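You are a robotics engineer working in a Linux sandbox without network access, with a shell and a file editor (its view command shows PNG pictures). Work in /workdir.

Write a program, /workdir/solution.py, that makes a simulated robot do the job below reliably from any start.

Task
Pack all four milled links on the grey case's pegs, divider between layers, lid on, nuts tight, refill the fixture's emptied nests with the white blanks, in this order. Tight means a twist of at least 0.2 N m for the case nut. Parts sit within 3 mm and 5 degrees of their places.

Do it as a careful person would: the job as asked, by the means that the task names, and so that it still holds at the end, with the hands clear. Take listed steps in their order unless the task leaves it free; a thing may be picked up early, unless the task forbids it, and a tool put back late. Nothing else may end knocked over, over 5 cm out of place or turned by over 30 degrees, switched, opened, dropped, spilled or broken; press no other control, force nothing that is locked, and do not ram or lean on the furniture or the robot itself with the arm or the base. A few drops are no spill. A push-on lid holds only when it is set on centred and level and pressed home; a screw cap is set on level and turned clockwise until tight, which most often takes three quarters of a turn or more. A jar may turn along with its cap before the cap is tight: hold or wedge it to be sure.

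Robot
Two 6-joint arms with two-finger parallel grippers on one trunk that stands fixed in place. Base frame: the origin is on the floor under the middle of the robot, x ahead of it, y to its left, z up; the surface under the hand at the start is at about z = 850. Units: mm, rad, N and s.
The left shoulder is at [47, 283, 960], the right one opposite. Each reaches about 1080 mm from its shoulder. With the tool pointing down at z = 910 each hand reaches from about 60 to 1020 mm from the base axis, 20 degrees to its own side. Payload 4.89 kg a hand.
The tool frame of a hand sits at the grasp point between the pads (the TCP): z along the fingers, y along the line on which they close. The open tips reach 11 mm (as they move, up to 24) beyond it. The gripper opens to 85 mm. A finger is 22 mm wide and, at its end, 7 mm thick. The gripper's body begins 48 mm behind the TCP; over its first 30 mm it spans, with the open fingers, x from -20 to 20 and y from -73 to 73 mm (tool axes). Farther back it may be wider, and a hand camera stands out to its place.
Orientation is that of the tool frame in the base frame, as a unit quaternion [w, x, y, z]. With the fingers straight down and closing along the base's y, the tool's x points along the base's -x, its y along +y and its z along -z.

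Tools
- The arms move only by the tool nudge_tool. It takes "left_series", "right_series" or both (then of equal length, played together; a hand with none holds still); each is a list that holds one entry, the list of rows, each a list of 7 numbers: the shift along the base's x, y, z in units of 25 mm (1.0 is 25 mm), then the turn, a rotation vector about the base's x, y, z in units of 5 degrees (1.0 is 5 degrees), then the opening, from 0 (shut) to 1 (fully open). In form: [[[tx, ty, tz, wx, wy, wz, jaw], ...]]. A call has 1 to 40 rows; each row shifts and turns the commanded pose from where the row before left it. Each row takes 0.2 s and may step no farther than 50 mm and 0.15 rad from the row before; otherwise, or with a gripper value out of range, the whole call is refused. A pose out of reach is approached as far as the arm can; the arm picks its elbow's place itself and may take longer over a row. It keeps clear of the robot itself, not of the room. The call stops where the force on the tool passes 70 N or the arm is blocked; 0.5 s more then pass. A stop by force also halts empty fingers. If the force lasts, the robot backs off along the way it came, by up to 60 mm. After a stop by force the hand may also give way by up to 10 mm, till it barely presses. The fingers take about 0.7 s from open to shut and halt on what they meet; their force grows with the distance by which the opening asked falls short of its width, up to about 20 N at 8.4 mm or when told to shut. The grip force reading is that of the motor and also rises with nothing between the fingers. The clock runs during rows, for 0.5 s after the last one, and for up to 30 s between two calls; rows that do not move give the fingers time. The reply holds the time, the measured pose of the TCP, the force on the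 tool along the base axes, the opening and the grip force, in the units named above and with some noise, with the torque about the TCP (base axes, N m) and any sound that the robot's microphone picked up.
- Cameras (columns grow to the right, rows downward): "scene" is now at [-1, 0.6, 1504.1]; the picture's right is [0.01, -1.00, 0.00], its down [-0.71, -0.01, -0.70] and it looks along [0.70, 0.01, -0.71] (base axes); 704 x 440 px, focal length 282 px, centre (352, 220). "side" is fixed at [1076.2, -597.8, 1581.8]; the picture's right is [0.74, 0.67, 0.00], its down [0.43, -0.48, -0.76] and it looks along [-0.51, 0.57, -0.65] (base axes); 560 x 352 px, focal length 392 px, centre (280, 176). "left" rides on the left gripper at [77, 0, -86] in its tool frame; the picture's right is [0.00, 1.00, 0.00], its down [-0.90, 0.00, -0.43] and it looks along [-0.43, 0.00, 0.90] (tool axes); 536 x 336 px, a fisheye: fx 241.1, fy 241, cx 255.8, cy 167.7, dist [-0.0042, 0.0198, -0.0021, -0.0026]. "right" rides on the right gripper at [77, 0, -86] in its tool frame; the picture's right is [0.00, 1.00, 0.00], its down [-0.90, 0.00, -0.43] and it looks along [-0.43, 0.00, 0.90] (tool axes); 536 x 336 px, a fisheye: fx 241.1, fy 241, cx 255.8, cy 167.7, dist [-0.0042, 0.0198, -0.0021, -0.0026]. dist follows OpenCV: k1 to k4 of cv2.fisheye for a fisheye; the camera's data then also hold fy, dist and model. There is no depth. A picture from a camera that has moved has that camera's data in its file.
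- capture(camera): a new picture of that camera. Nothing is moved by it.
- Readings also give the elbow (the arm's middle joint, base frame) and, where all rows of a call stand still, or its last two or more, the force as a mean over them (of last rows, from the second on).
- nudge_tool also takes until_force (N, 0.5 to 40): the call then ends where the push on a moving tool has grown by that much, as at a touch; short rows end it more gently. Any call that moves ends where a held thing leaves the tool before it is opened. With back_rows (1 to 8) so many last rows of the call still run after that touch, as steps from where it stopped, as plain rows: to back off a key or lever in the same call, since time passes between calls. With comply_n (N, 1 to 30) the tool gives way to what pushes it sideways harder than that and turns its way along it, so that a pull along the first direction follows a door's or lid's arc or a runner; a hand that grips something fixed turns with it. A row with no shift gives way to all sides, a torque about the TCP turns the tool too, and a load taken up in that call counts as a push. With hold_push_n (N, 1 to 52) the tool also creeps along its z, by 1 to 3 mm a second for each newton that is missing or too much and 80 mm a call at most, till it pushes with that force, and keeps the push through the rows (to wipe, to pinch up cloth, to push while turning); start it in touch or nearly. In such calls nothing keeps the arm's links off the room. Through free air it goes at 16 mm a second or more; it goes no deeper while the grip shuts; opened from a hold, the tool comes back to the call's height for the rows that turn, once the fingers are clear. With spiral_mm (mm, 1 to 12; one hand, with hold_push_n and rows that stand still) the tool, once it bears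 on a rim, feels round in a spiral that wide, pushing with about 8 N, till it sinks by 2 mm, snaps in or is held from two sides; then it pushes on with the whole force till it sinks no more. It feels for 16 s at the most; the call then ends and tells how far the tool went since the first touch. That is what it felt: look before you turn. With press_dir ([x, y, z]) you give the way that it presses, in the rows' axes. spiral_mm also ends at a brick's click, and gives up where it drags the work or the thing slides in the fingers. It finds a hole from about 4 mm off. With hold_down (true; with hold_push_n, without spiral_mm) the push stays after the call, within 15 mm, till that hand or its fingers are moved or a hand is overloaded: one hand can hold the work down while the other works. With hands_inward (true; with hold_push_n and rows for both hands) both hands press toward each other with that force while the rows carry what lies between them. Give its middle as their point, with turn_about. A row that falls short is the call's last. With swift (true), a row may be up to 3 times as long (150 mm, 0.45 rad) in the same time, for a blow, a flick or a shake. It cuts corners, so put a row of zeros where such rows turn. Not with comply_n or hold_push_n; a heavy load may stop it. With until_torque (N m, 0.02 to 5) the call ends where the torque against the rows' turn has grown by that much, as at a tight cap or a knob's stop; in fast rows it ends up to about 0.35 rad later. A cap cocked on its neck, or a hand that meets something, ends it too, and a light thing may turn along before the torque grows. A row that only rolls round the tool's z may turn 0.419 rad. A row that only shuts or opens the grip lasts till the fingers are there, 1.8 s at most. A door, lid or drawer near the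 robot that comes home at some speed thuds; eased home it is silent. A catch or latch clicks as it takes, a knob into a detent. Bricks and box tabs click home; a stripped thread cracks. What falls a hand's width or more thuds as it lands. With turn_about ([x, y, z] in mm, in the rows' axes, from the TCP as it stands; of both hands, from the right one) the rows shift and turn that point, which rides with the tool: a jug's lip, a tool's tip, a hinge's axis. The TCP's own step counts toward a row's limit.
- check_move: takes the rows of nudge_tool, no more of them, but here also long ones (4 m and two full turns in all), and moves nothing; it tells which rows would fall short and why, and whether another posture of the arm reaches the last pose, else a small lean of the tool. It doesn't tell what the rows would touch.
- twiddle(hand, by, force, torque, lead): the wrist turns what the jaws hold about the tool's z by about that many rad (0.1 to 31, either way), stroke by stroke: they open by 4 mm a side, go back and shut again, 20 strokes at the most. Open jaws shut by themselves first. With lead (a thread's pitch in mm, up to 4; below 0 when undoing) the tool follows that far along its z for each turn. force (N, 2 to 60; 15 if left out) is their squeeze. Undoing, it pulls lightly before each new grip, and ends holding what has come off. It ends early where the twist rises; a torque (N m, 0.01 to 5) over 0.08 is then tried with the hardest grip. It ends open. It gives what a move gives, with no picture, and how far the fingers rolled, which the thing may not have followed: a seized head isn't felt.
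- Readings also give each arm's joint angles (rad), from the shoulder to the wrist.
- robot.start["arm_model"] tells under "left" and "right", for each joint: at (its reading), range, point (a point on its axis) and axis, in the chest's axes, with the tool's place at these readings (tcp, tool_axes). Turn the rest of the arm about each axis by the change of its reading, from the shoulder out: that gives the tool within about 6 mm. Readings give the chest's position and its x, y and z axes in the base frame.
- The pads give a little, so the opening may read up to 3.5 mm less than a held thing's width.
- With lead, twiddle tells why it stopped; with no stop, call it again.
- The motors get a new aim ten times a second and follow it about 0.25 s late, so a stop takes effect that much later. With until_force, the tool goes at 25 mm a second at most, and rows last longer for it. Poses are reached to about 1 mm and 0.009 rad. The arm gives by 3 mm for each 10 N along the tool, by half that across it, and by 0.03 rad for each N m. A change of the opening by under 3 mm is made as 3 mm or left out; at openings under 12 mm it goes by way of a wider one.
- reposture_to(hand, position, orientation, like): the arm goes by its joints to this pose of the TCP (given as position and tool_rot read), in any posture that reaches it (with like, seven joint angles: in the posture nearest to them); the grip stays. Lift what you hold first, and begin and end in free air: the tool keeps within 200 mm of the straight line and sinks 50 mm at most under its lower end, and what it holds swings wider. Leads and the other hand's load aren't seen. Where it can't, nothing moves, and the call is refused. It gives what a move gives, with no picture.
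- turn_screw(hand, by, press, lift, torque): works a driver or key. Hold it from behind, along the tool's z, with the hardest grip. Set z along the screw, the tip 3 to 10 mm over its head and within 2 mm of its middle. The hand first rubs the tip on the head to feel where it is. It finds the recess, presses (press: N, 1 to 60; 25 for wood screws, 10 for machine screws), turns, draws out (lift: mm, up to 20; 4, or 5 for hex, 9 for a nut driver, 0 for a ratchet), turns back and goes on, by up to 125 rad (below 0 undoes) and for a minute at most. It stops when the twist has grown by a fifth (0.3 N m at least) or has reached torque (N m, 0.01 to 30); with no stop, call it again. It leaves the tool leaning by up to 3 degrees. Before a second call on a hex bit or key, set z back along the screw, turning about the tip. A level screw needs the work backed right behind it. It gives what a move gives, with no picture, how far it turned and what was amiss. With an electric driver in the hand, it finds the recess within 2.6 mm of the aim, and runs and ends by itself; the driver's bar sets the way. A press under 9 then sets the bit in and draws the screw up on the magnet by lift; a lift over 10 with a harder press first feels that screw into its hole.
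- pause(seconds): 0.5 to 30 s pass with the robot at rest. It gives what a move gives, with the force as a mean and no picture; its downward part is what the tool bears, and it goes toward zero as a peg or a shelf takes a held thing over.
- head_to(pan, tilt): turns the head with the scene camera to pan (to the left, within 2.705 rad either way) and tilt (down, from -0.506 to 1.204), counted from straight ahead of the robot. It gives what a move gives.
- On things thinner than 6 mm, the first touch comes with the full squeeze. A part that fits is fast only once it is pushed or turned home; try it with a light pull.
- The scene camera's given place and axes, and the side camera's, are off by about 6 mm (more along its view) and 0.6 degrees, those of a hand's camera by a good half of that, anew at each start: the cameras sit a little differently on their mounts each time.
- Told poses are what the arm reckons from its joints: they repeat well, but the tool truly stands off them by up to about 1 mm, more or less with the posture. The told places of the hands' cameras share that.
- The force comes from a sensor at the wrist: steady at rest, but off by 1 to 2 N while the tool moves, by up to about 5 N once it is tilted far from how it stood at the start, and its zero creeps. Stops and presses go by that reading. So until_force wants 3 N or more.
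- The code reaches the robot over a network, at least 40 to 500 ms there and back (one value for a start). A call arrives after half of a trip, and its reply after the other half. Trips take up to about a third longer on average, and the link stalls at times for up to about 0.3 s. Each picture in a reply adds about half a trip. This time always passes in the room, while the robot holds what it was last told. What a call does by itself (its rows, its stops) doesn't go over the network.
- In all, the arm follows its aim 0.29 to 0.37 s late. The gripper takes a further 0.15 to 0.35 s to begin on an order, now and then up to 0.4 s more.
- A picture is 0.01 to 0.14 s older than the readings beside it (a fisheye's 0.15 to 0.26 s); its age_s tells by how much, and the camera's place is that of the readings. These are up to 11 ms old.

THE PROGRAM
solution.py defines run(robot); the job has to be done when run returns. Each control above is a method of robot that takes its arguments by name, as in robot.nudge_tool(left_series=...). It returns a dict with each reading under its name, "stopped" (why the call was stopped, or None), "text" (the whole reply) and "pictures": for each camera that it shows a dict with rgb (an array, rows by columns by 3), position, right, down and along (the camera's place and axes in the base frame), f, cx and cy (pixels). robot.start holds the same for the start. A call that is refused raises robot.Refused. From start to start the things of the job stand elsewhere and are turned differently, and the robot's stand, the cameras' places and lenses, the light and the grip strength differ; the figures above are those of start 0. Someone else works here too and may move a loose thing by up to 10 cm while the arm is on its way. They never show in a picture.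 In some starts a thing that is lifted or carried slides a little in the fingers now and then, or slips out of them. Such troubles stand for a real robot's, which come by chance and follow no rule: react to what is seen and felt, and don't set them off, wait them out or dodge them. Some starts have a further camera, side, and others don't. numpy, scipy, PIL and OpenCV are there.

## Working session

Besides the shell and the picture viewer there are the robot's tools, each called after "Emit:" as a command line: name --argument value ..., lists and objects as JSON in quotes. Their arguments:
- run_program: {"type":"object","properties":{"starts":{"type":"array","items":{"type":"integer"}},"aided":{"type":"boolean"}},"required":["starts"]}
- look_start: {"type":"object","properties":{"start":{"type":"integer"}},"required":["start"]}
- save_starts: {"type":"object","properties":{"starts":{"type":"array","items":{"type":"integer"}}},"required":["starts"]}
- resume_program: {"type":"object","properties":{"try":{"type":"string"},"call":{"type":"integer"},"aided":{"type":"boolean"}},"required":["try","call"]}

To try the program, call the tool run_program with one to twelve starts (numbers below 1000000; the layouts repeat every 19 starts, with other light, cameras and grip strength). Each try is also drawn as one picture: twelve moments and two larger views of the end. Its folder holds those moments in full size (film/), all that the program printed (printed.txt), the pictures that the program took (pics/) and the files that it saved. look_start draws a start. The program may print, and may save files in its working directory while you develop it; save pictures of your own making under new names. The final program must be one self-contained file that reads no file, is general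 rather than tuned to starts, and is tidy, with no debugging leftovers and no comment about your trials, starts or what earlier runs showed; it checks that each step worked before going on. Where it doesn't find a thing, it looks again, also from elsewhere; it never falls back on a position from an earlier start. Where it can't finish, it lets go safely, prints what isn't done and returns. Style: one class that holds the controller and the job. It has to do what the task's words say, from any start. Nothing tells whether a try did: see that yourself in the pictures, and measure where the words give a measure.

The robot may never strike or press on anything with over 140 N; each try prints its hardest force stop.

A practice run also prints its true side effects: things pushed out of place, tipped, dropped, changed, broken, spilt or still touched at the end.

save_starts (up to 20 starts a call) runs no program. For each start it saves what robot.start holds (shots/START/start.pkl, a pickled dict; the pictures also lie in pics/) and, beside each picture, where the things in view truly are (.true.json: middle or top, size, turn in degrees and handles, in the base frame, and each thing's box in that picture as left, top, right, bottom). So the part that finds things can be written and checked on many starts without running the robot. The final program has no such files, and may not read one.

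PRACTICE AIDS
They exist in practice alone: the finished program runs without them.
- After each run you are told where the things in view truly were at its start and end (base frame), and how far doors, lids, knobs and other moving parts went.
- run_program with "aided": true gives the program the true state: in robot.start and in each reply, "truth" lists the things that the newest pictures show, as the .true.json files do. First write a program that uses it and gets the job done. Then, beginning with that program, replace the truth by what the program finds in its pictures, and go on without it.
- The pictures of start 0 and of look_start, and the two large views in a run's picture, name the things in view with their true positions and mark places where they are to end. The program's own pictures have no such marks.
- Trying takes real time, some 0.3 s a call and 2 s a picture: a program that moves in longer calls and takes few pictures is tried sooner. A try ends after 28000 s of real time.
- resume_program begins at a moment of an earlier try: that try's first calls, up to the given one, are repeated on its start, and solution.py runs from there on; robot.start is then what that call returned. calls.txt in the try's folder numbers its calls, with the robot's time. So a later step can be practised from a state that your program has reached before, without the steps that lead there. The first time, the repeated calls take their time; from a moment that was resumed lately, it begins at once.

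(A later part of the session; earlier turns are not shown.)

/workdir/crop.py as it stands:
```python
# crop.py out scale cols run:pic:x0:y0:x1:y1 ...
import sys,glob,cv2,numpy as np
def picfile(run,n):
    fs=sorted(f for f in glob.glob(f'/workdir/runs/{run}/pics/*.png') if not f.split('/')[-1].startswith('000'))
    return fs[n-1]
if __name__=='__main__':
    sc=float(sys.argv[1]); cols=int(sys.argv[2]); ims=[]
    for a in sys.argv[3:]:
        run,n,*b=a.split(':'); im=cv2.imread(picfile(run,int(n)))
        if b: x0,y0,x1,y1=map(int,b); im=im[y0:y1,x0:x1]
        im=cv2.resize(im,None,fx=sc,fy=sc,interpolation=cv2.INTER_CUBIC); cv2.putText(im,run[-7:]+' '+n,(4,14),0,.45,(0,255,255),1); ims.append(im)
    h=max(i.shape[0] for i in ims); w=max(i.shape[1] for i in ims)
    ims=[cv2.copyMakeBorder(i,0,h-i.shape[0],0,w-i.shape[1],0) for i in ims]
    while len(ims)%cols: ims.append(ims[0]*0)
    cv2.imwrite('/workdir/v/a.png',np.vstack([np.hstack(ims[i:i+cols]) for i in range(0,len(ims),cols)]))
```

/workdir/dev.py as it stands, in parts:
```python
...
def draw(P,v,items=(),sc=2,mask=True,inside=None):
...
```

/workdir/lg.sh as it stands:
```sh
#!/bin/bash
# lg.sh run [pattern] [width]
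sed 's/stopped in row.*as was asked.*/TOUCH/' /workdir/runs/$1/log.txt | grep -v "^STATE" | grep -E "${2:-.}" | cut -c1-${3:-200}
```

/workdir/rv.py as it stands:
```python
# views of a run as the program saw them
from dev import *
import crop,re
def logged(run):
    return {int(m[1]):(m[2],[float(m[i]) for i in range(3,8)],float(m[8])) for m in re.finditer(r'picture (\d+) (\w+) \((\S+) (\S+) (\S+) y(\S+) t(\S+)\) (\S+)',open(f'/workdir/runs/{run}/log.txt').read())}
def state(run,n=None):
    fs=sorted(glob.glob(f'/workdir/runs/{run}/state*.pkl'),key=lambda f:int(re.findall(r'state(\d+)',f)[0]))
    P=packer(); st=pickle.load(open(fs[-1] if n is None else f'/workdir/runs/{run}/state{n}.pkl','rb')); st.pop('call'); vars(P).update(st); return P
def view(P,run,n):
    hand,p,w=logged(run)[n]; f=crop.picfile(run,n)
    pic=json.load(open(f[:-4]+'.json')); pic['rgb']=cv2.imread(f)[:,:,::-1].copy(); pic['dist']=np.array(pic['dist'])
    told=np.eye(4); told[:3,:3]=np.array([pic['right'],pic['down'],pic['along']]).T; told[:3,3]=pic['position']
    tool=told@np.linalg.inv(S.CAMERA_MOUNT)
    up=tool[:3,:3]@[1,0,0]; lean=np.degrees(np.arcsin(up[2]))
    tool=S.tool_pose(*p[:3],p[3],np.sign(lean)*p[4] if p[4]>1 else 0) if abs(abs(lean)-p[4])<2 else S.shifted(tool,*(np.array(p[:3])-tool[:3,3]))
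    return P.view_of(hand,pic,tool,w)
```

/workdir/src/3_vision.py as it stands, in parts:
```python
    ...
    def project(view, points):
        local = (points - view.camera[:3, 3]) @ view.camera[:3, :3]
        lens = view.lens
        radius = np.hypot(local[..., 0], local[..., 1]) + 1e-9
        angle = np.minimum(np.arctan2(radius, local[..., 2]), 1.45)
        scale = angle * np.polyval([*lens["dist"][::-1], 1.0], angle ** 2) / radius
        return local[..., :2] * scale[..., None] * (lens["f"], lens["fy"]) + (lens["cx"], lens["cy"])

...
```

```bash
cd /workdir; for s in 0 3; do echo == $s; ./lg.sh 015_start$s "####|SETBACK|SEEN|TRUTH|inspect|seize|laid|grip |spots" 330; done
```

```text
== 0
  spots [(array([316.,   0.]), np.float64(0.0046)), (array([316., 120.]), np.float64(0.0)), (array([ 316., -120.]), np.float64(0.0184))]
##### nut
  grip right nut (453.6 -59.6 877.9 y-0.00 t0.00) short 0.6 width 25.2 19.8 [-0.4, -0.3, 0.8]
  laid nut 316.07071046429564 0 -0.1
  inspect [324. -14. 880.] <nut (314.6 0.0 849.4 y-89.36 t3.65) sup 0.92 hol 1.00 seen 0.63 dbt 0.44> <nut (315.4 -0.3 849.3 y-120.06 t2.14) sup 0.91 hol 1.00 seen 0.68 dbt 0.41> <nut (315.9 -0.6 849.2 y-150.47 t3.46) sup 0.91 hol 1.00 seen 0.67 dbt 0.46> <nut (314.9 -0.7 849.3 y-0.00 t0.40) sup 0.90 hol 1.00 seen 0.67 dbt 0.43>
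  SEEN <nut (314.6 0.0 849.4 y-89.36 t3.65) sup 0.92 hol 1.00 seen 0.63 dbt 0.44>
   TRUTH [{'centre': [315.0, -1.0, 858.0], 'yaw': -102.0, 'tilt': 0, 'foot_top_z': [850.0, 866.0]}]
  grip right nut upside down (316.1 9.5 877.6 y-90.00 t32.00) short 0.4 width 25.2 19.4 [-0.6, -0.1, 0.0]
  laid nut on edge 316.07071046429564 0 -0.1
  inspect [324. -14. 880.] <nut (319.8 -7.4 849.2 y95.94 t50.68) sup 0.54 hol 0.25 seen 0.59 dbt 0.53> <nut (316.0 8.6 862.8 y-93.84 t56.28) sup 0.52 hol 0.22 seen 0.59 dbt 0.45> <nut (319.8 -7.4 848.7 y110.06 t50.35) sup 0.50 hol 0.22 seen 0.59 dbt 0.50> <nut on edge (321.9 0.1 850.7 y91.58 t33.91) sup 0.50 hol 0.25 seen 0.45 d
  inspect [324.  10. 880.] <nut (314.9 4.2 847.9 y-61.88 t39.82) sup 0.52 hol 0.22 seen 0.59 dbt 0.54> <nut (318.0 6.1 856.4 y-112.29 t44.54) sup 0.47 hol 0.19 seen 0.59 dbt 0.60> <nut on edge (320.6 1.9 850.9 y88.86 t18.66) sup 0.47 hol 0.38 seen 0.35 dbt 0.91> <nut (324.2 -0.5 844.7 y-176.66 t31.88) sup 0.46 hol 0.41 seen 0.63
  inspect [538. 230. 880.]
  inspect [768. 398. 880.] <nut (756.0 395.2 935.7 y36.14 t46.25) sup 0.36 hol 0.47 seen 0.59 dbt 0.31> <nut (756.0 394.9 935.6 y51.68 t47.58) sup 0.34 hol 0.44 seen 0.59 dbt 0.30> <nut on edge (769.4 400.4 932.4 y-0.35 t20.36) sup 0.32 hol 0.00 seen 0.34 dbt 0.91> <nut (762.3 406.0 937.2 y-114.38 t48.56) sup 0.32 hol 0.31 seen 
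  inspect [312.   0. 880.] <nut (316.5 7.4 860.9 y-95.64 t50.73) sup 0.47 hol 0.31 seen 0.59 dbt 0.55> <nut on edge (313.0 0.0 848.6 y93.26 t16.86) sup 0.47 hol 0.34 seen 0.50 dbt 0.56> <nut on edge (315.9 -4.7 850.0 y-175.89 t25.80) sup 0.46 hol 0.38 seen 0.39 dbt 1.17> <nut (321.4 -7.2 856.2 y118.27 t56.31) sup 0.45 hol 0.31 s
  inspect [488.  10. 880.] <nut (521.0 12.4 850.2 y0.00 t0.79) sup 0.94 hol 1.00 seen 0.62 dbt 0.41> <nut upside down (522.2 12.5 855.5 y0.20 t9.30) sup 0.75 hol 0.41 seen 0.65 dbt 0.23> <nut (529.4 14.7 854.9 y-158.20 t54.04) sup 0.61 hol 0.12 seen 0.60 dbt 0.46> <nut (529.9 13.6 854.5 y-174.21 t54.47) sup 0.57 hol 0.09 seen 0.
  inspect [508.  12. 880.] <nut (520.8 12.3 850.2 y149.91 t0.42) sup 0.93 hol 1.00 seen 0.63 dbt 0.43> <nut (520.8 12.7 850.2 y-149.32 t1.78) sup 0.92 hol 1.00 seen 0.63 dbt 0.41> <nut (521.0 12.4 850.1 y-179.79 t0.61) sup 0.90 hol 1.00 seen 0.63 dbt 0.46> <nut (520.5 11.9 850.3 y119.16 t2.14) sup 0.90 hol 1.00 seen 0.63 dbt 0.4
  SEEN <nut (520.8 12.3 850.2 y149.91 t0.42) sup 0.93 hol 1.00 seen 0.63 dbt 0.43>
   TRUTH [{'centre': [316.0, 0.0, 863.0], 'yaw': -180.0, 'tilt': 90, 'foot_top_z': [847.0, 878.0]}]
  grip right nut on edge (316.1 14.5 877.6 y-90.00 t32.00) short 0.8 width 25.2 20.0 [-0.8, -0.1, 0.3]
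  laid nut 316.07071046429564 0 0.2
  inspect [324. -14. 880.] <nut upside down (315.6 -0.0 850.5 y-0.01 t1.54) sup 0.90 hol 1.00 seen 0.66 dbt 0.22> <nut (315.9 -0.3 844.6 y-0.02 t2.38) sup 0.69 hol 0.22 seen 0.66 dbt 0.52> <nut (311.2 1.7 846.7 y-28.74 t28.25) sup 0.64 hol 0.28 seen 0.60 dbt 0.49> <nut (323.4 0.4 849.5 y-177.39 t48.76) sup 0.61 hol 0.28 seen 0.6
  SEEN <nut upside down (315.6 -0.0 850.5 y-0.01 t1.54) sup 0.90 hol 1.00 seen 0.66 dbt 0.22>
   TRUTH [{'centre': [315.0, 0.0, 858.0], 'yaw': 105.0, 'tilt': 180, 'foot_top_z': [850.0, 866.0]}]
##### fix
  inspect [324. -14. 880.] <nut upside down (315.3 0.1 850.0 y0.00 t1.10) sup 0.84 hol 1.00 seen 0.66 dbt 0.21> <nut (314.0 2.8 845.2 y-87.65 t14.51) sup 0.65 hol 0.41 seen 0.65 dbt 0.51> <nut (312.8 2.9 844.3 y-57.83 t21.10) sup 0.65 hol 0.62 seen 0.61 dbt 0.46> <nut (323.3 0.3 848.0 y-179.25 t47.55) sup 0.61 hol 0.34 seen 0.61
  seize <nut upside down (315.3 0.1 850.0 y0.00 t1.10) sup 0.84 hol 1.00 seen 0.66 dbt 0.21> ('left', '(314.8 -0.0 876.5 y0.00 t1.10)', np.float64(17.2))
  grip left nut upside down (314.8 -0.0 876.5 y0.00 t1.10) short 1.2 width 25.2 20.2 [-0.5, 0.2, 0.0]
  laid nut upside down 316.07071046429564 0 -0.2
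  grip left nut upside down (316.1 -9.5 877.5 y90.00 t32.00) short 0.5 width 25.2 20.0 [0.6, 1.9, -0.1]
  laid nut on edge 316.07071046429564 0 -0.9
  grip left nut on edge (316.1 -14.5 877.5 y90.00 t32.00) short 0.3 width 25.2 20.0 [-0.1, 1.8, -0.5]
  laid nut 316.07071046429564 0 -0.5
  inspect [324. -14. 880.] <nut (316.3 -1.8 849.1 y-150.55 t1.72) sup 0.95 hol 1.00 seen 0.64 dbt 0.52> <nut (316.4 -1.9 849.1 y179.52 t2.29) sup 0.94 hol 1.00 seen 0.63 dbt 0.56> <nut (316.3 -2.3 849.2 y149.32 t3.08) sup 0.94 hol 1.00 seen 0.63 dbt 0.50> <nut (316.5 -1.7 849.1 y-121.04 t2.40) sup 0.94 hol 1.00 seen 0.69 dbt 0.5
  SEEN <nut (316.3 -1.8 849.1 y-150.55 t1.72) sup 0.95 hol 1.00 seen 0.64 dbt 0.52>
   TRUTH [{'centre': [316.0, -2.0, 858.0], 'yaw': 165.0, 'tilt': 0, 'foot_top_z': [850.0, 866.0]}]
##### lean
  grip right nut (315.7 -0.8 877.8 y-0.00 t0.00) short 0.7 width 25.2 19.7 [-0.5, -0.5, 0.4]
  laid nut 316.07071046429564 0 5.5
  inspect [324. -20. 880.] <nut (316.3 -1.9 854.5 y-87.12 t36.06) sup 1.00 hol 1.00 seen 0.61 dbt 0.29> <nut (316.1 -2.0 854.4 y-67.47 t35.94) sup 1.00 hol 1.00 seen 0.60 dbt 0.29> <nut (315.9 -2.0 854.4 y-45.94 t35.78) sup 1.00 hol 1.00 seen 0.60 dbt 0.29> <nut (316.2 -2.1 854.2 y-1.87 t34.87) sup 0.99 hol 1.00 seen 0.61 dbt 0.
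  SEEN <nut (316.3 -1.9 854.5 y-87.12 t36.06) sup 1.00 hol 1.00 seen 0.61 dbt 0.29>
   TRUTH [{'centre': [317.0, -7.0, 860.0], 'yaw': 69.0, 'tilt': 38, 'foot_top_z': [844.0, 877.0]}]
##### fix
  inspect [324. -20. 880.] <nut (316.3 -2.1 853.9 y-46.47 t35.94) sup 0.99 hol 1.00 seen 0.61 dbt 0.29> <nut (316.6 -2.0 854.0 y-87.69 t36.38) sup 0.99 hol 1.00 seen 0.60 dbt 0.29> <nut (316.5 -2.0 854.0 y-68.58 t36.44) sup 0.99 hol 1.00 seen 0.60 dbt 0.29> <nut (316.7 -2.0 854.1 y-107.66 t36.40) sup 0.99 hol 1.00 seen 0.60 dbt 
  seize <nut (316.3 -2.1 853.9 y-46.47 t35.94) sup 0.99 hol 1.00 seen 0.61 dbt 0.29> ('left', '(318.6 -18.1 876.2 y-46.47 t35.94)', np.float64(16.9))
  grip left nut (318.6 -18.1 876.2 y-46.47 t35.94) short 7.8 width 26.0 19.9 [0.3, 1.9, -0.2]
  laid nut 316.07071046429564 0 -0.2
  inspect [324. -12. 880.] <nut (316.8 -0.2 848.9 y150.16 t2.72) sup 0.94 hol 1.00 seen 0.65 dbt 0.42> <nut (316.9 0.0 848.8 y179.98 t2.72) sup 0.93 hol 1.00 seen 0.65 dbt 0.44> <nut (316.8 0.3 848.8 y-120.65 t2.63) sup 0.93 hol 1.00 seen 0.68 dbt 0.41> <nut (316.4 -0.0 848.9 y-0.00 t0.81) sup 0.93 hol 1.00 seen 0.67 dbt 0.40>
  SEEN <nut (316.8 -0.2 848.9 y150.16 t2.72) sup 0.94 hol 1.00 seen 0.65 dbt 0.42>
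   TRUTH [{'centre': [316.0, 0.0, 858.0], 'yaw': -155.0, 'tilt': 0, 'foot_top_z': [850.0, 866.0]}]
##### away
  grip right nut (315.8 0.5 877.8 y-0.00 t0.00) short 0.4 width 26.0 19.9 [0.2, 0.0, -0.6]
  laid nut 316.07071046429564 230 0.0
##### link
  grip right link (706.7 -356.9 882.9 y-87.00 t25.47) short 0.5 width 31.7 19.5 [1.4, -1.5, -0.8]
  laid link 316.07071046429564 0 -0.0
  inspect [315.  -0. 849.] <link (314.6 -0.4 850.1 y-89.96 t0.91) sup 0.98 hol 0.95 seen 1.00 dbt 0.14> <link (314.6 -0.4 850.1 y-89.95 t0.87) sup 0.98 hol 0.95 seen 1.00 dbt 0.14> <link (314.6 -0.4 850.1 y-89.94 t0.87) sup 0.98 hol 0.95 seen 1.00 dbt 0.14> <link (314.6 -0.4 850.1 y-89.97 t0.80) sup 0.98 hol 0.94 seen 1.00 dbt 0
  SEEN <link (314.6 -0.4 850.1 y-89.96 t0.91) sup 0.98 hol 0.95 seen 1.00 dbt 0.14>
   TRUTH [{'centre': [315.0, 0.0, 858.0], 'yaw': 0.0, 'tilt': 0, 'foot_top_z': [850.0, 866.0]}]
  grip right link upside down (316.1 30.2 877.2 y-90.00 t32.00) short 0.6 width 31.7 19.7 [-0.3, -0.2, 0.0]
  laid link on end 316.07071046429564 0 0.2
  grip right link on end (316.1 14.2 935.2 y-90.00 t32.00) short 0.5 width 31.7 19.8 [-0.5, -0.6, -0.5]
  laid link 316.07071046429564 0 0.1
  inspect [318.  -4. 855.] <link (315.0 -0.6 850.1 y-90.06 t0.88) sup 0.94 hol 0.94 seen 1.00 dbt 0.14> <link (315.0 -0.6 850.1 y-90.06 t0.87) sup 0.94 hol 0.94 seen 1.00 dbt 0.15> <link (306.3 -0.7 869.3 y-86.63 t13.02) sup 0.54 hol 0.29 seen 1.00 dbt 0.26> <bar on edge (307.9 11.0 855.6 y-89.83 t12.11) sup 0.53 hol 0.00 seen 1
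  SEEN <link (315.0 -0.6 850.1 y-90.06 t0.88) sup 0.94 hol 0.94 seen 1.00 dbt 0.14>
   TRUTH [{'centre': [315.0, -1.0, 858.0], 'yaw': 0.0, 'tilt': 180, 'foot_top_z': [850.0, 866.0]}]
  grip right link upside down (316.1 30.2 877.2 y-90.00 t32.00) short 1.0 width 31.7 19.9 [-0.1, 0.0, -0.3]
  laid link on end 316.07071046429564 0 0.2
  grip right link on end (316.1 14.2 935.2 y-90.00 t32.00) short 0.5 width 31.7 19.6 [-0.4, 0.1, 0.1]
  laid link 316.07071046429564 0 0.6
  inspect [316.  -1. 851.] <link (314.9 -0.5 850.2 y-89.56 t0.54) sup 0.99 hol 0.97 seen 1.00 dbt 0.14> <link (314.9 -0.4 850.2 y-89.56 t0.57) sup 0.99 hol 0.97 seen 1.00 dbt 0.14> <link (314.9 -0.5 850.2 y-89.57 t0.52) sup 0.99 hol 0.97 seen 1.00 dbt 0.14> <link (310.7 3.8 858.4 y-89.26 t7.92) sup 0.69 hol 0.42 seen 1.00 dbt 0.
  SEEN <link (314.9 -0.5 850.2 y-89.56 t0.54) sup 0.99 hol 0.97 seen 1.00 dbt 0.14>
   TRUTH [{'centre': [315.0, 0.0, 858.0], 'yaw': 0.0, 'tilt': 0, 'foot_top_z': [850.0, 866.0]}]
== 3
  spots [(array([416.,   0.]), np.float64(0.0)), (array([416., 120.]), np.float64(0.0003)), (array([ 416., -120.]), np.float64(0.0))]
##### nut
  grip right nut (546.1 -111.2 877.7 y-0.00 t0.00) short 0.1 width 25.5 22.8 [-0.3, -0.2, 0.3]
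  laid nut 415.646716784257 0 -0.5
  inspect [418. -12. 880.] <nut (416.5 1.6 848.5 y-0.03 t4.95) sup 0.94 hol 0.97 seen 0.68 dbt 0.53> <nut (417.1 2.3 848.5 y-122.22 t7.82) sup 0.92 hol 0.94 seen 0.70 dbt 0.50> <nut (417.7 2.7 848.4 y-150.75 t10.20) sup 0.91 hol 0.81 seen 0.66 dbt 0.66> <nut (418.8 1.9 848.8 y-179.99 t14.65) sup 0.91 hol 0.75 seen 0.65 dbt 0.63>
  SEEN <nut (416.5 1.6 848.5 y-0.03 t4.95) sup 0.94 hol 0.97 seen 0.68 dbt 0.53>
   TRUTH [{'centre': [415.0, 2.0, 858.0], 'yaw': -77.0, 'tilt': 0, 'foot_top_z': [850.0, 866.0]}]
  grip right nut upside down (415.6 9.5 877.5 y-90.00 t32.00) short 0.4 width 25.1 23.4 [0.7, 0.4, 0.3]
  laid nut on edge 415.646716784257 0 -0.8
  inspect [418. -12. 880.] <nut (418.3 -8.1 851.1 y108.84 t53.21) sup 0.52 hol 0.25 seen 0.59 dbt 0.46> <nut (418.2 -8.1 851.1 y95.90 t52.99) sup 0.49 hol 0.19 seen 0.59 dbt 0.49> <nut on edge (415.1 0.5 848.6 y90.46 t2.22) sup 0.49 hol 0.12 seen 0.51 dbt 1.62> <nut on edge (419.1 0.6 845.5 y-90.41 t16.03) sup 0.48 hol 0.25 seen
  inspect [418.  12. 880.] <nut on edge (417.7 -0.2 849.0 y95.51 t9.01) sup 0.53 hol 0.06 seen 0.50 dbt 1.05> <nut (414.6 -5.1 844.3 y35.58 t26.37) sup 0.45 hol 0.22 seen 0.61 dbt 0.67> <nut (417.6 4.7 850.2 y-94.01 t41.27) sup 0.44 hol 0.09 seen 0.59 dbt 0.55> <nut (412.4 -4.6 850.1 y5.16 t21.86) sup 0.43 hol 0.34 seen 0.61 dbt
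  inspect [434.   0. 880.] <nut on edge (417.1 0.6 848.4 y90.83 t6.52) sup 0.55 hol 0.16 seen 0.51 dbt 1.46> <nut (416.7 6.2 852.9 y-93.53 t51.52) sup 0.49 hol 0.31 seen 0.59 dbt 0.60> <nut (420.3 -5.6 853.3 y118.73 t54.17) sup 0.48 hol 0.34 seen 0.59 dbt 0.53> <nut (413.8 -4.4 844.4 y35.91 t25.94) sup 0.47 hol 0.34 seen 0.61 db
  inspect [412.   0. 880.] <nut on edge (417.0 0.8 845.9 y92.68 t1.04) sup 0.48 hol 0.28 seen 0.50 dbt 0.66> <nut (423.2 2.4 843.6 y-171.96 t27.26) sup 0.48 hol 0.28 seen 0.65 dbt 0.68> <nut (420.3 2.5 842.3 y1.44 t18.43) sup 0.48 hol 0.31 seen 0.63 dbt 0.96> <nut on edge (418.3 3.1 843.2 y94.69 t12.99) sup 0.47 hol 0.44 seen 0.
  inspect [418.   0. 880.] <nut (417.8 5.9 852.4 y-96.48 t52.98) sup 0.51 hol 0.28 seen 0.59 dbt 0.54> <nut (416.1 8.3 860.6 y-109.15 t54.08) sup 0.50 hol 0.19 seen 0.60 dbt 0.50> <nut on edge (416.0 0.3 848.8 y90.96 t1.79) sup 0.48 hol 0.31 seen 0.51 dbt 0.65> <nut (423.8 -0.0 843.0 y-178.82 t33.94) sup 0.48 hol 0.34 seen 0.62 
  inspect [412.   8. 880.] <nut on edge (414.6 -0.2 850.6 y88.45 t9.92) sup 0.51 hol 0.12 seen 0.45 dbt 0.81> <nut on edge (407.3 1.8 851.3 y96.58 t39.69) sup 0.49 hol 0.62 seen 0.35 dbt 1.26> <nut (416.7 7.3 856.5 y-111.37 t47.78) sup 0.47 hol 0.22 seen 0.59 dbt 0.59> <nut (422.7 -2.8 848.8 y179.28 t34.51) sup 0.45 hol 0.44 see
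  inspect [ 576. -122.  880.] <nut (593.1 -121.9 849.7 y179.64 t2.93) sup 0.96 hol 1.00 seen 0.62 dbt 0.42> <nut (592.6 -121.5 849.7 y-119.96 t1.07) sup 0.95 hol 1.00 seen 0.62 dbt 0.40> <nut (592.8 -121.5 849.7 y-150.04 t1.94) sup 0.94 hol 1.00 seen 0.63 dbt 0.40> <nut (592.2 -121.9 849.8 y0.01 t1.53) sup 0.93 hol 1.00 seen 0.6
  SEEN <nut (593.1 -121.9 849.7 y179.64 t2.93) sup 0.96 hol 1.00 seen 0.62 dbt 0.42>
   TRUTH [{'centre': [415.0, 1.0, 863.0], 'yaw': 0.0, 'tilt': 90, 'foot_top_z': [847.0, 878.0]}]
  grip right nut on edge (415.6 14.5 877.5 y-90.00 t32.00) short 0.5 width 0.0 17.6 [0.9, -0.1, 0.2]
!!!!! SETBACK the fingers did not get hold of the nut on edge
##### fix
  inspect [390.  56. 880.] <nut on edge (385.0 74.9 851.6 y142.26 t8.29) sup 0.57 hol 0.31 seen 0.35 dbt 0.85> <nut on edge (384.7 74.7 852.2 y143.65 t7.55) sup 0.55 hol 0.25 seen 0.35 dbt 0.85> <nut (381.8 75.5 855.9 y-46.92 t53.07) sup 0.48 hol 0.16 seen 0.57 dbt 0.64> <nut (381.9 75.2 855.3 y-33.29 t52.85) sup 0.45 hol 0.19 s
  inspect [392.  80. 880.] <nut on edge (387.6 73.5 851.0 y148.63 t9.76) sup 0.61 hol 0.25 seen 0.35 dbt 0.80> <nut on edge (386.7 75.2 850.5 y139.77 t12.24) sup 0.55 hol 0.06 seen 0.35 dbt 0.85> <nut (382.2 74.0 853.6 y-44.77 t47.46) sup 0.49 hol 0.19 seen 0.57 dbt 0.61> <nut on edge (390.6 70.3 851.4 y-33.94 t4.66) sup 0.46 ho
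  inspect [386.  68. 880.] <nut on edge (388.0 72.3 851.0 y146.07 t7.28) sup 0.57 hol 0.38 seen 0.35 dbt 0.88> <nut on edge (387.9 72.7 851.3 y140.48 t7.11) sup 0.56 hol 0.31 seen 0.35 dbt 0.83> <nut (382.1 74.4 854.2 y-16.98 t49.34) sup 0.48 hol 0.25 seen 0.58 dbt 0.59> <nut (382.3 74.6 854.2 y-46.17 t48.90) sup 0.46 hol 0.25 s
  inspect [392.  68. 880.] <nut on edge (388.6 73.2 851.4 y140.89 t11.95) sup 0.67 hol 0.56 seen 0.35 dbt 0.88> <nut on edge (388.6 72.2 850.5 y147.64 t9.49) sup 0.62 hol 0.69 seen 0.35 dbt 0.78> <nut (381.8 74.9 855.1 y-45.67 t50.85) sup 0.45 hol 0.19 seen 0.57 dbt 0.63> <nut (381.7 74.6 854.9 y-17.73 t50.87) sup 0.44 hol 0.16 
  inspect [386.  76. 880.] <nut on edge (387.6 72.1 852.0 y140.88 t6.62) sup 0.61 hol 0.31 seen 0.35 dbt 0.90> <nut on edge (386.7 72.2 852.2 y146.57 t5.19) sup 0.61 hol 0.06 seen 0.35 dbt 0.75> <nut (382.3 73.6 854.6 y-46.01 t46.67) sup 0.44 hol 0.16 seen 0.57 dbt 0.63> <nut (382.4 73.6 854.3 y-30.27 t46.52) sup 0.43 hol 0.16 s
  inspect [ 574. -122.  880.] <nut (593.0 -122.1 849.8 y120.51 t2.33) sup 0.97 hol 1.00 seen 0.63 dbt 0.37> <nut (593.2 -121.7 849.7 y-179.67 t2.98) sup 0.96 hol 1.00 seen 0.64 dbt 0.36> <nut (592.8 -121.7 849.8 y0.01 t1.45) sup 0.96 hol 1.00 seen 0.63 dbt 0.37> <nut (593.0 -121.4 849.8 y-149.74 t3.04) sup 0.96 hol 1.00 seen 0.6
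  seize <nut (593.0 -122.1 849.8 y120.51 t2.33) sup 0.97 hol 1.00 seen 0.63 dbt 0.37> ('right', '(592.0 -121.6 877.3 y0.47 t2.33)', np.float64(17.2))
  grip right nut (592.0 -121.6 877.3 y0.47 t2.33) short 0.5 width 25.1 22.7 [-0.6, -1.0, -0.4]
  laid nut 415.646716784257 0 -0.5
  inspect [418. -12. 880.] <nut (416.8 -0.1 849.2 y121.24 t5.34) sup 0.97 hol 1.00 seen 0.63 dbt 0.55> <nut (418.4 1.5 848.7 y-178.07 t11.48) sup 0.95 hol 0.88 seen 0.67 dbt 0.71> <nut (415.9 -0.2 849.3 y90.52 t3.32) sup 0.94 hol 1.00 seen 0.63 dbt 0.54> <nut (418.0 0.3 848.8 y151.95 t9.02) sup 0.94 hol 0.94 seen 0.69 dbt 0.63>
  SEEN <nut (416.8 -0.1 849.2 y121.24 t5.34) sup 0.97 hol 1.00 seen 0.63 dbt 0.55>
   TRUTH [{'centre': [386.0, 72.0, 863.0], 'yaw': -126.0, 'tilt': 90, 'foot_top_z': [845.0, 881.0]}, {'centre': [416.0, 0.0, 858.0], 'yaw': -104.0, 'tilt': 0, 'foot_top_z': [850.0, 866.0]}]
##### lean
  grip right nut (416.6 0.1 877.7 y-0.00 t0.00) short 0.9 width 25.1 22.8 [0.2, -0.5, -0.1]
  laid nut 415.646716784257 0 5.2
  inspect [416.  -6. 880.] <nut (415.6 8.7 848.4 y-150.92 t11.64) sup 0.92 hol 0.81 seen 0.66 dbt 0.70> <nut (414.3 8.9 848.5 y-121.11 t8.05) sup 0.88 hol 0.78 seen 0.67 dbt 0.62> <nut (413.5 8.3 848.5 y0.07 t3.97) sup 0.88 hol 0.91 seen 0.68 dbt 0.58> <nut (415.9 7.8 848.7 y-179.96 t12.41) sup 0.87 hol 0.81 seen 0.65 dbt 0.74>
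  SEEN <nut (415.6 8.7 848.4 y-150.92 t11.64) sup 0.92 hol 0.81 seen 0.66 dbt 0.70>
   TRUTH [{'centre': [386.0, 72.0, 863.0], 'yaw': -126.0, 'tilt': 90, 'foot_top_z': [845.0, 881.0]}, {'centre': [413.0, 8.0, 858.0], 'yaw': 163.0, 'tilt': 0, 'foot_top_z': [850.0, 866.0]}]
##### fix
  inspect [414.  -6. 880.] <nut (414.0 7.4 848.6 y121.28 t4.59) sup 0.97 hol 1.00 seen 0.64 dbt 0.58> <nut (415.2 8.4 848.6 y152.96 t9.32) sup 0.96 hol 0.97 seen 0.67 dbt 0.64> <nut (415.8 8.2 848.4 y-179.12 t11.15) sup 0.94 hol 0.88 seen 0.65 dbt 0.71> <nut (415.0 8.6 848.5 y-150.12 t8.65) sup 0.92 hol 0.94 seen 0.65 dbt 0.66>
  seize <nut (414.0 7.4 848.6 y121.28 t4.59) sup 0.97 hol 1.00 seen 0.64 dbt 0.58> ('left', '(412.0 8.1 876.0 y1.13 t4.59)', np.float64(16.4))
  grip left nut (412.0 8.1 876.0 y1.13 t4.59) short 0.5 width 25.1 23.0 [-0.7, 0.0, 0.6]
  laid nut 415.646716784257 0 -1.4
  inspect [418. -14. 880.] <nut (417.7 -1.1 849.1 y-150.29 t6.78) sup 0.95 hol 1.00 seen 0.68 dbt 0.66> <nut (420.4 -1.1 849.5 y-178.55 t16.56) sup 0.93 hol 0.91 seen 0.68 dbt 0.77> <nut (416.3 -1.7 849.3 y0.01 t1.15) sup 0.87 hol 1.00 seen 0.66 dbt 0.53> <nut (421.0 -2.3 849.7 y153.94 t19.31) sup 0.85 hol 0.81 seen 0.64 dbt 0.6
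  SEEN <nut (417.7 -1.1 849.1 y-150.29 t6.78) sup 0.95 hol 1.00 seen 0.68 dbt 0.66>
   TRUTH [{'centre': [386.0, 72.0, 863.0], 'yaw': -126.0, 'tilt': 90, 'foot_top_z': [845.0, 881.0]}, {'centre': [417.0, -2.0, 858.0], 'yaw': -107.0, 'tilt': 0, 'foot_top_z': [850.0, 866.0]}]
##### away
  grip right nut (417.2 -1.9 877.7 y-0.00 t0.00) short 1.0 width 25.1 23.0 [-0.4, -0.5, -0.1]
  laid nut 415.646716784257 230 0.1
##### link
  grip right link (738.4 -457.3 882.5 y-91.96 t25.47) short 0.6 width 31.5 22.4 [-1.3, -0.3, -1.1]
  laid link 415.646716784257 0 -0.1
  inspect [417.   1. 850.] <link (417.5 1.4 850.2 y-90.57 t5.28) sup 0.81 hol 0.57 seen 1.00 dbt 0.22> <link (417.5 1.4 850.2 y-90.57 t5.35) sup 0.81 hol 0.56 seen 1.00 dbt 0.22> <link (417.5 1.4 850.2 y-90.56 t5.27) sup 0.79 hol 0.53 seen 1.00 dbt 0.22> <bar on edge (401.0 -23.7 890.1 y87.23 t29.73) sup 0.53 hol 0.00 seen 1.00 
  SEEN <link (417.5 1.4 850.2 y-90.57 t5.28) sup 0.81 hol 0.57 seen 1.00 dbt 0.22>
   TRUTH [{'centre': [417.0, 1.0, 858.0], 'yaw': 0.0, 'tilt': 0, 'foot_top_z': [850.0, 866.0]}]
  inspect [417.   4. 845.] <link (416.8 1.3 849.6 y-90.18 t0.63) sup 0.83 hol 0.75 seen 1.00 dbt 0.16> <link (416.8 1.3 849.5 y-90.17 t0.64) sup 0.83 hol 0.75 seen 1.00 dbt 0.16> <bar on edge (405.5 10.2 881.6 y-90.55 t2.80) sup 0.52 hol 0.00 seen 1.00 dbt 0.47> <bar on edge (405.5 10.2 881.5 y-90.52 t2.78) sup 0.51 hol 0.00 see
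  SEEN <link (416.8 1.3 849.6 y-90.18 t0.63) sup 0.83 hol 0.75 seen 1.00 dbt 0.16>
   TRUTH [{'centre': [417.0, 1.0, 858.0], 'yaw': 0.0, 'tilt': 0, 'foot_top_z': [850.0, 866.0]}]
  inspect [418.   2. 848.] <link (416.5 1.3 849.9 y-90.13 t1.26) sup 0.94 hol 0.84 seen 1.00 dbt 0.16> <link (416.5 1.3 849.9 y-90.11 t1.30) sup 0.94 hol 0.85 seen 1.00 dbt 0.16> <link (416.5 1.2 850.0 y-90.11 t1.23) sup 0.94 hol 0.85 seen 1.00 dbt 0.16> <bar on edge (445.7 -44.2 945.3 y79.62 t7.19) sup 0.65 hol 0.00 seen 0.24 d
  SEEN <link (416.5 1.3 849.9 y-90.13 t1.26) sup 0.94 hol 0.84 seen 1.00 dbt 0.16>
   TRUTH [{'centre': [417.0, 1.0, 858.0], 'yaw': 0.0, 'tilt': 0, 'foot_top_z': [850.0, 866.0]}]
```

```bash
cd /workdir && cat > t19.py <<'EOF'
from rv import *
import re
import crop
def picfile(run,n):
    fs=sorted(f for f in glob.glob(f'/workdir/runs/{run}/pics/*.png') if not f.split('/')[-1].startswith('000'))
    return fs[n-1]
def inspections(run):
    L=open(f'runs/{run}/log.txt').read().splitlines(); out=[]; pics=[]; pend=[]
    for l in L:
        m=re.match(r'   picture (\d+)',l)
        if m: pics.append(int(m[1]))
        m=re.match(r'  inspect \[(.*?)\]',l)
        if m: pend.append(dict(run=run,pics=pics[-2:],point=np.array(m[1].split(),float),line=l))
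        if l.startswith('   TRUTH'):
            for p in pend: p['truth']=eval(l[9:]); out.append(p)
            pend=[]
        if l.startswith('  seize'): pend=[]
    return out
if __name__=='__main__':
    ims=[]
    for s in (0,3,7,11):
        run=f'015_start{s}'; P=state(run); k=0
        for I in inspections(run):
            t=[t for t in I['truth'] if t['tilt']==90 and np.hypot(*(I['point'][:2]-t['centre'][:2]))<30]
            if t and k<2:
                k+=1
                for n in I['pics']:
                    v=view(P,run,n); u=P.project(v,np.array(t[0]['centre'])).astype(int); sc=4
                    ims.append(draw(P,v,[],sc,mask=False)[(u[1]-30)*sc:(u[1]+30)*sc,(u[0]-30)*sc:(u[0]+30)*sc])
    while len(ims)%8: ims.append(ims[0]*0)
    cv2.imwrite('v/a.png',np.vstack([np.hstack(ims[i:i+8]) for i in range(0,len(ims),8)]))
EOF
python3 t19.py; for s in 7 11; do echo == $s; ./lg.sh 015_start$s "####|SETBACK|SEEN|TRUTH|seize|laid|grip " 200; done
```

```text
== 7
##### nut
  grip right nut (463.0 -113.5 877.1 y-0.00 t0.00) short 0.3 width 25.7 31.7 [-0.1, 0.2, 0.4]
  laid nut 316.2831808992522 0 -0.0
  SEEN <nut (317.4 1.8 850.0 y120.48 t2.29) sup 0.94 hol 1.00 seen 0.64 dbt 0.50>
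   TRUTH [{'centre': [317.0, 2.0, 858.0], 'yaw': -68.0, 'tilt': 0, 'foot_top_z': [850.0, 866.0]}]
  grip right nut upside down (316.3 9.5 876.9 y-90.00 t32.00) short 0.5 width 25.7 31.8 [-1.0, 0.3, -0.5]
  laid nut on edge 316.2831808992522 0 -0.3
  SEEN <nut (416.6 -84.4 849.7 y-149.27 t4.30) sup 0.94 hol 1.00 seen 0.64 dbt 0.43>
   TRUTH [{'centre': [316.0, 0.0, 863.0], 'yaw': 0.0, 'tilt': 90, 'foot_top_z': [847.0, 878.0]}]
  grip right nut on edge (316.3 14.5 876.9 y-90.00 t32.00) short 1.1 width 25.2 31.3 [-1.4, -0.5, -0.5]
  laid nut 316.2831808992522 0 -0.4
  SEEN <nut upside down (316.4 1.1 850.3 y0.02 t2.37) sup 0.88 hol 1.00 seen 0.67 dbt 0.24>
   TRUTH [{'centre': [316.0, 1.0, 858.0], 'yaw': 75.0, 'tilt': 180, 'foot_top_z': [850.0, 866.0]}]
##### fix
  seize <nut upside down (315.9 1.0 851.2 y0.00 t0.97) sup 0.87 hol 1.00 seen 0.67 dbt 0.24> ('left', '(315.5 0.8 877.8 y0.00 t0.97)', np.float64(17.3))
  grip left nut upside down (315.5 0.8 877.8 y0.00 t0.97) short 0.7 width 25.2 31.4 [0.7, 0.8, 0.9]
  laid nut upside down 316.2831808992522 0 0.5
  grip left nut upside down (316.3 -9.5 878.1 y90.00 t32.00) short 0.1 width 25.2 31.9 [0.3, 0.2, 0.7]
  laid nut on edge 316.2831808992522 0 -1.0
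  grip left nut on edge (316.3 -14.5 878.1 y90.00 t32.00) short 0.4 width 25.2 31.7 [0.3, -0.3, 1.9]
  laid nut 316.2831808992522 0 -0.8
  SEEN <nut (318.1 -1.3 850.3 y150.85 t6.34) sup 0.96 hol 1.00 seen 0.64 dbt 0.69>
   TRUTH [{'centre': [316.0, -1.0, 858.0], 'yaw': -165.0, 'tilt': 0, 'foot_top_z': [850.0, 866.0]}]
##### lean
  grip right nut (317.3 -1.0 877.1 y-0.00 t0.00) short 0.8 width 25.2 32.0 [-0.6, -0.8, 0.6]
  laid nut 316.2831808992522 0 6.1
  SEEN <nut (319.6 6.9 849.3 y-150.62 t2.17) sup 0.94 hol 1.00 seen 0.66 dbt 0.47>
   TRUTH [{'centre': [319.0, 7.0, 858.0], 'yaw': 107.0, 'tilt': 0, 'foot_top_z': [850.0, 866.0]}]
##### fix
  seize <nut (319.3 7.5 849.4 y-149.36 t3.15) sup 0.94 hol 1.00 seen 0.68 dbt 0.47> ('left', '(318.5 6.2 876.9 y-9.37 t3.15)', np.float64(17.0))
  grip left nut (318.5 6.2 876.9 y-9.37 t3.15) short 0.6 width 25.9 32.1 [-1.0, 0.7, 0.6]
  laid nut 316.2831808992522 0 -1.9
  SEEN <nut (318.2 0.2 850.2 y-150.77 t6.31) sup 0.95 hol 1.00 seen 0.67 dbt 0.63>
   TRUTH [{'centre': [317.0, 0.0, 858.0], 'yaw': -154.0, 'tilt': 0, 'foot_top_z': [850.0, 866.0]}]
##### away
  grip right nut (317.5 -0.3 877.1 y-0.00 t0.00) short 0.3 width 25.9 31.2 [-1.1, -0.7, 0.2]
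  laid nut 316.2831808992522 230 -0.3
##### link
  grip right link (707.0 -457.1 881.7 y-87.07 t25.50) short 0.4 width 31.7 31.7 [0.1, -0.4, 1.6]
  laid link 316.2831808992522 0 4.0
  SEEN <link (316.8 0.2 850.6 y-90.03 t0.83) sup 1.00 hol 1.00 seen 1.00 dbt 0.15>
   TRUTH [{'centre': [317.0, 0.0, 858.0], 'yaw': 0.0, 'tilt': 0, 'foot_top_z': [850.0, 866.0]}]
  grip right link upside down (316.3 30.2 876.5 y-90.00 t32.00) short 1.0 width 31.7 31.8 [-1.5, -0.8, -0.4]
  laid link on end 316.2831808992522 0 0.3
  grip right link on end (316.3 14.2 934.5 y-90.00 t32.00) short 0.8 width 31.7 32.2 [-0.8, -0.8, -0.2]
  laid link 316.2831808992522 0 0.1
  SEEN <link (317.0 0.7 850.4 y-90.12 t0.67) sup 0.98 hol 1.00 seen 1.00 dbt 0.15>
   TRUTH []
  grip right link upside down (316.3 30.2 876.5 y-90.00 t32.00) short 1.1 width 31.9 31.7 [-1.1, -0.9, -0.1]
  laid link on end 316.2831808992522 0 0.2
  grip right link on end (316.3 14.2 934.5 y-90.00 t32.00) short 0.8 width 31.7 31.8 [-1.2, -0.7, -0.2]
  laid link 316.2831808992522 0 0.1
  SEEN <link (315.4 13.8 850.5 y-89.47 t0.58) sup 0.99 hol 1.00 seen 1.00 dbt 0.15>
   TRUTH [{'centre': [316.0, 14.0, 858.0], 'yaw': 0.0, 'tilt': 0, 'foot_top_z': [850.0, 866.0]}]
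== 11
##### nut
  grip right nut (478.4 -48.7 876.9 y-0.00 t0.00) short 0.5 width 26.0 26.0 [0.2, 0.1, 0.3]
  laid nut 317.1972687690644 0 0.1
  SEEN <nut (318.6 -2.3 847.2 y119.50 t2.94) sup 0.96 hol 1.00 seen 0.63 dbt 0.49>
   TRUTH [{'centre': [317.0, -1.0, 858.0], 'yaw': -119.0, 'tilt': 0, 'foot_top_z': [850.0, 866.0]}]
  grip right nut upside down (317.2 9.5 876.7 y-90.00 t32.00) short 0.7 width 26.0 25.5 [-0.5, 0.9, -1.9]
  laid nut on edge 317.1972687690644 0 1.3
  SEEN <nut (457.6 20.1 848.6 y-119.33 t3.39) sup 0.96 hol 0.97 seen 0.63 dbt 0.38>
   TRUTH [{'centre': [314.0, -1.0, 863.0], 'yaw': -180.0, 'tilt': 90, 'foot_top_z': [847.0, 879.0]}]
  grip right nut on edge (317.2 14.5 876.7 y-90.00 t32.00) short 0.8 width 25.2 25.9 [0.0, 1.1, -1.7]
  laid nut 317.1972687690644 0 2.4
  SEEN <nut upside down (318.4 -1.1 849.7 y0.00 t1.36) sup 0.90 hol 1.00 seen 0.68 dbt 0.20>
   TRUTH [{'centre': [317.0, -1.0, 858.0], 'yaw': 106.0, 'tilt': 180, 'foot_top_z': [850.0, 866.0]}]
##### fix
  seize <nut upside down (318.5 -1.2 849.1 y0.00 t1.21) sup 0.92 hol 1.00 seen 0.66 dbt 0.22> ('left', '(317.9 -1.3 875.6 y0.00 t1.21)', np.float64(17.1))
  grip left nut upside down (317.9 -1.3 875.6 y0.00 t1.21) short 0.4 width 25.2 25.6 [-0.8, -0.5, 0.7]
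  laid nut upside down 317.1972687690644 0 -0.6
  grip left nut upside down (317.2 -9.5 876.9 y90.00 t32.00) short 0.9 width 25.2 25.7 [-1.5, -2.0, -0.5]
  laid nut on edge 317.1972687690644 0 0.3
  grip left nut on edge (317.2 -14.5 876.9 y90.00 t32.00) short 0.8 width 25.2 25.7 [-0.6, -1.7, -1.0]
  laid nut 317.1972687690644 0 0.4
  SEEN <nut (318.4 -2.0 849.0 y-121.15 t3.28) sup 0.97 hol 1.00 seen 0.67 dbt 0.59>
   TRUTH [{'centre': [317.0, -1.0, 858.0], 'yaw': 165.0, 'tilt': 0, 'foot_top_z': [850.0, 866.0]}]
##### lean
  grip right nut (316.9 -1.7 876.9 y-0.00 t0.00) short 1.0 width 25.2 25.1 [-0.3, 0.8, -0.7]
  laid nut 317.1972687690644 0 5.9
  SEEN <nut (318.4 3.2 849.0 y-120.30 t1.22) sup 0.95 hol 1.00 seen 0.67 dbt 0.41>
   TRUTH [{'centre': [317.0, 4.0, 858.0], 'yaw': 70.0, 'tilt': 0, 'foot_top_z': [850.0, 866.0]}]
##### fix
  seize <nut (317.9 3.6 848.7 y-89.76 t2.91) sup 0.94 hol 1.00 seen 0.66 dbt 0.39> ('left', '(318.2 2.3 876.2 y-9.80 t2.91)', np.float64(17.1))
  grip left nut (318.2 2.3 876.2 y-9.80 t2.91) short 0.8 width 25.5 26.3 [-0.1, -0.5, 0.9]
  laid nut 317.1972687690644 0 -1.4
  SEEN <nut (317.9 -0.3 848.9 y-149.79 t0.88) sup 0.94 hol 1.00 seen 0.70 dbt 0.44>
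   TRUTH [{'centre': [317.0, 0.0, 858.0], 'yaw': 169.0, 'tilt': 0, 'foot_top_z': [850.0, 866.0]}]
##### away
  grip right nut (316.9 -0.5 876.9 y-0.00 t0.00) short 0.4 width 25.2 25.8 [-0.8, 0.4, 0.5]
  laid nut 317.1972687690644 230 -0.0
##### link
  grip right link (706.6 -357.4 881.6 y-87.05 t25.47) short 0.6 width 31.6 25.6 [0.0, 0.5, 1.1]
  laid link 317.1972687690644 0 -0.2
  SEEN <link (317.7 1.0 849.7 y-89.97 t0.45) sup 1.00 hol 1.00 seen 1.00 dbt 0.14>
   TRUTH [{'centre': [317.0, 2.0, 858.0], 'yaw': 0.0, 'tilt': 0, 'foot_top_z': [850.0, 866.0]}]
  grip right link upside down (317.2 30.2 876.2 y-90.00 t32.00) short 0.7 width 31.6 25.7 [-0.2, 1.5, -1.0]
  laid link on end 317.1972687690644 0 -0.7
  grip right link on end (317.2 14.2 934.2 y-90.00 t32.00) short 0.4 width 31.6 25.8 [-0.8, 0.7, -1.6]
  laid link 317.1972687690644 0 1.2
  SEEN <link (317.8 -1.5 849.2 y-90.24 t0.19) sup 0.97 hol 0.99 seen 1.00 dbt 0.15>
   TRUTH []
  grip right link upside down (317.2 30.2 876.2 y-90.00 t32.00) short 0.7 width 31.6 25.5 [-0.3, 0.6, -1.2]
  laid link on end 317.1972687690644 0 1.5
  grip right link on end (317.2 14.2 934.2 y-90.00 t32.00) short 0.7 width 31.6 26.4 [0.0, 1.1, -0.8]
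  laid link 317.1972687690644 0 1.0
  SEEN <link (317.8 -0.4 849.6 y-89.98 t0.46) sup 1.00 hol 1.00 seen 1.00 dbt 0.15>
   TRUTH [{'centre': [317.0, 0.0, 858.0], 'yaw': 0.0, 'tilt': 0, 'foot_top_z': [850.0, 866.0]}]
```

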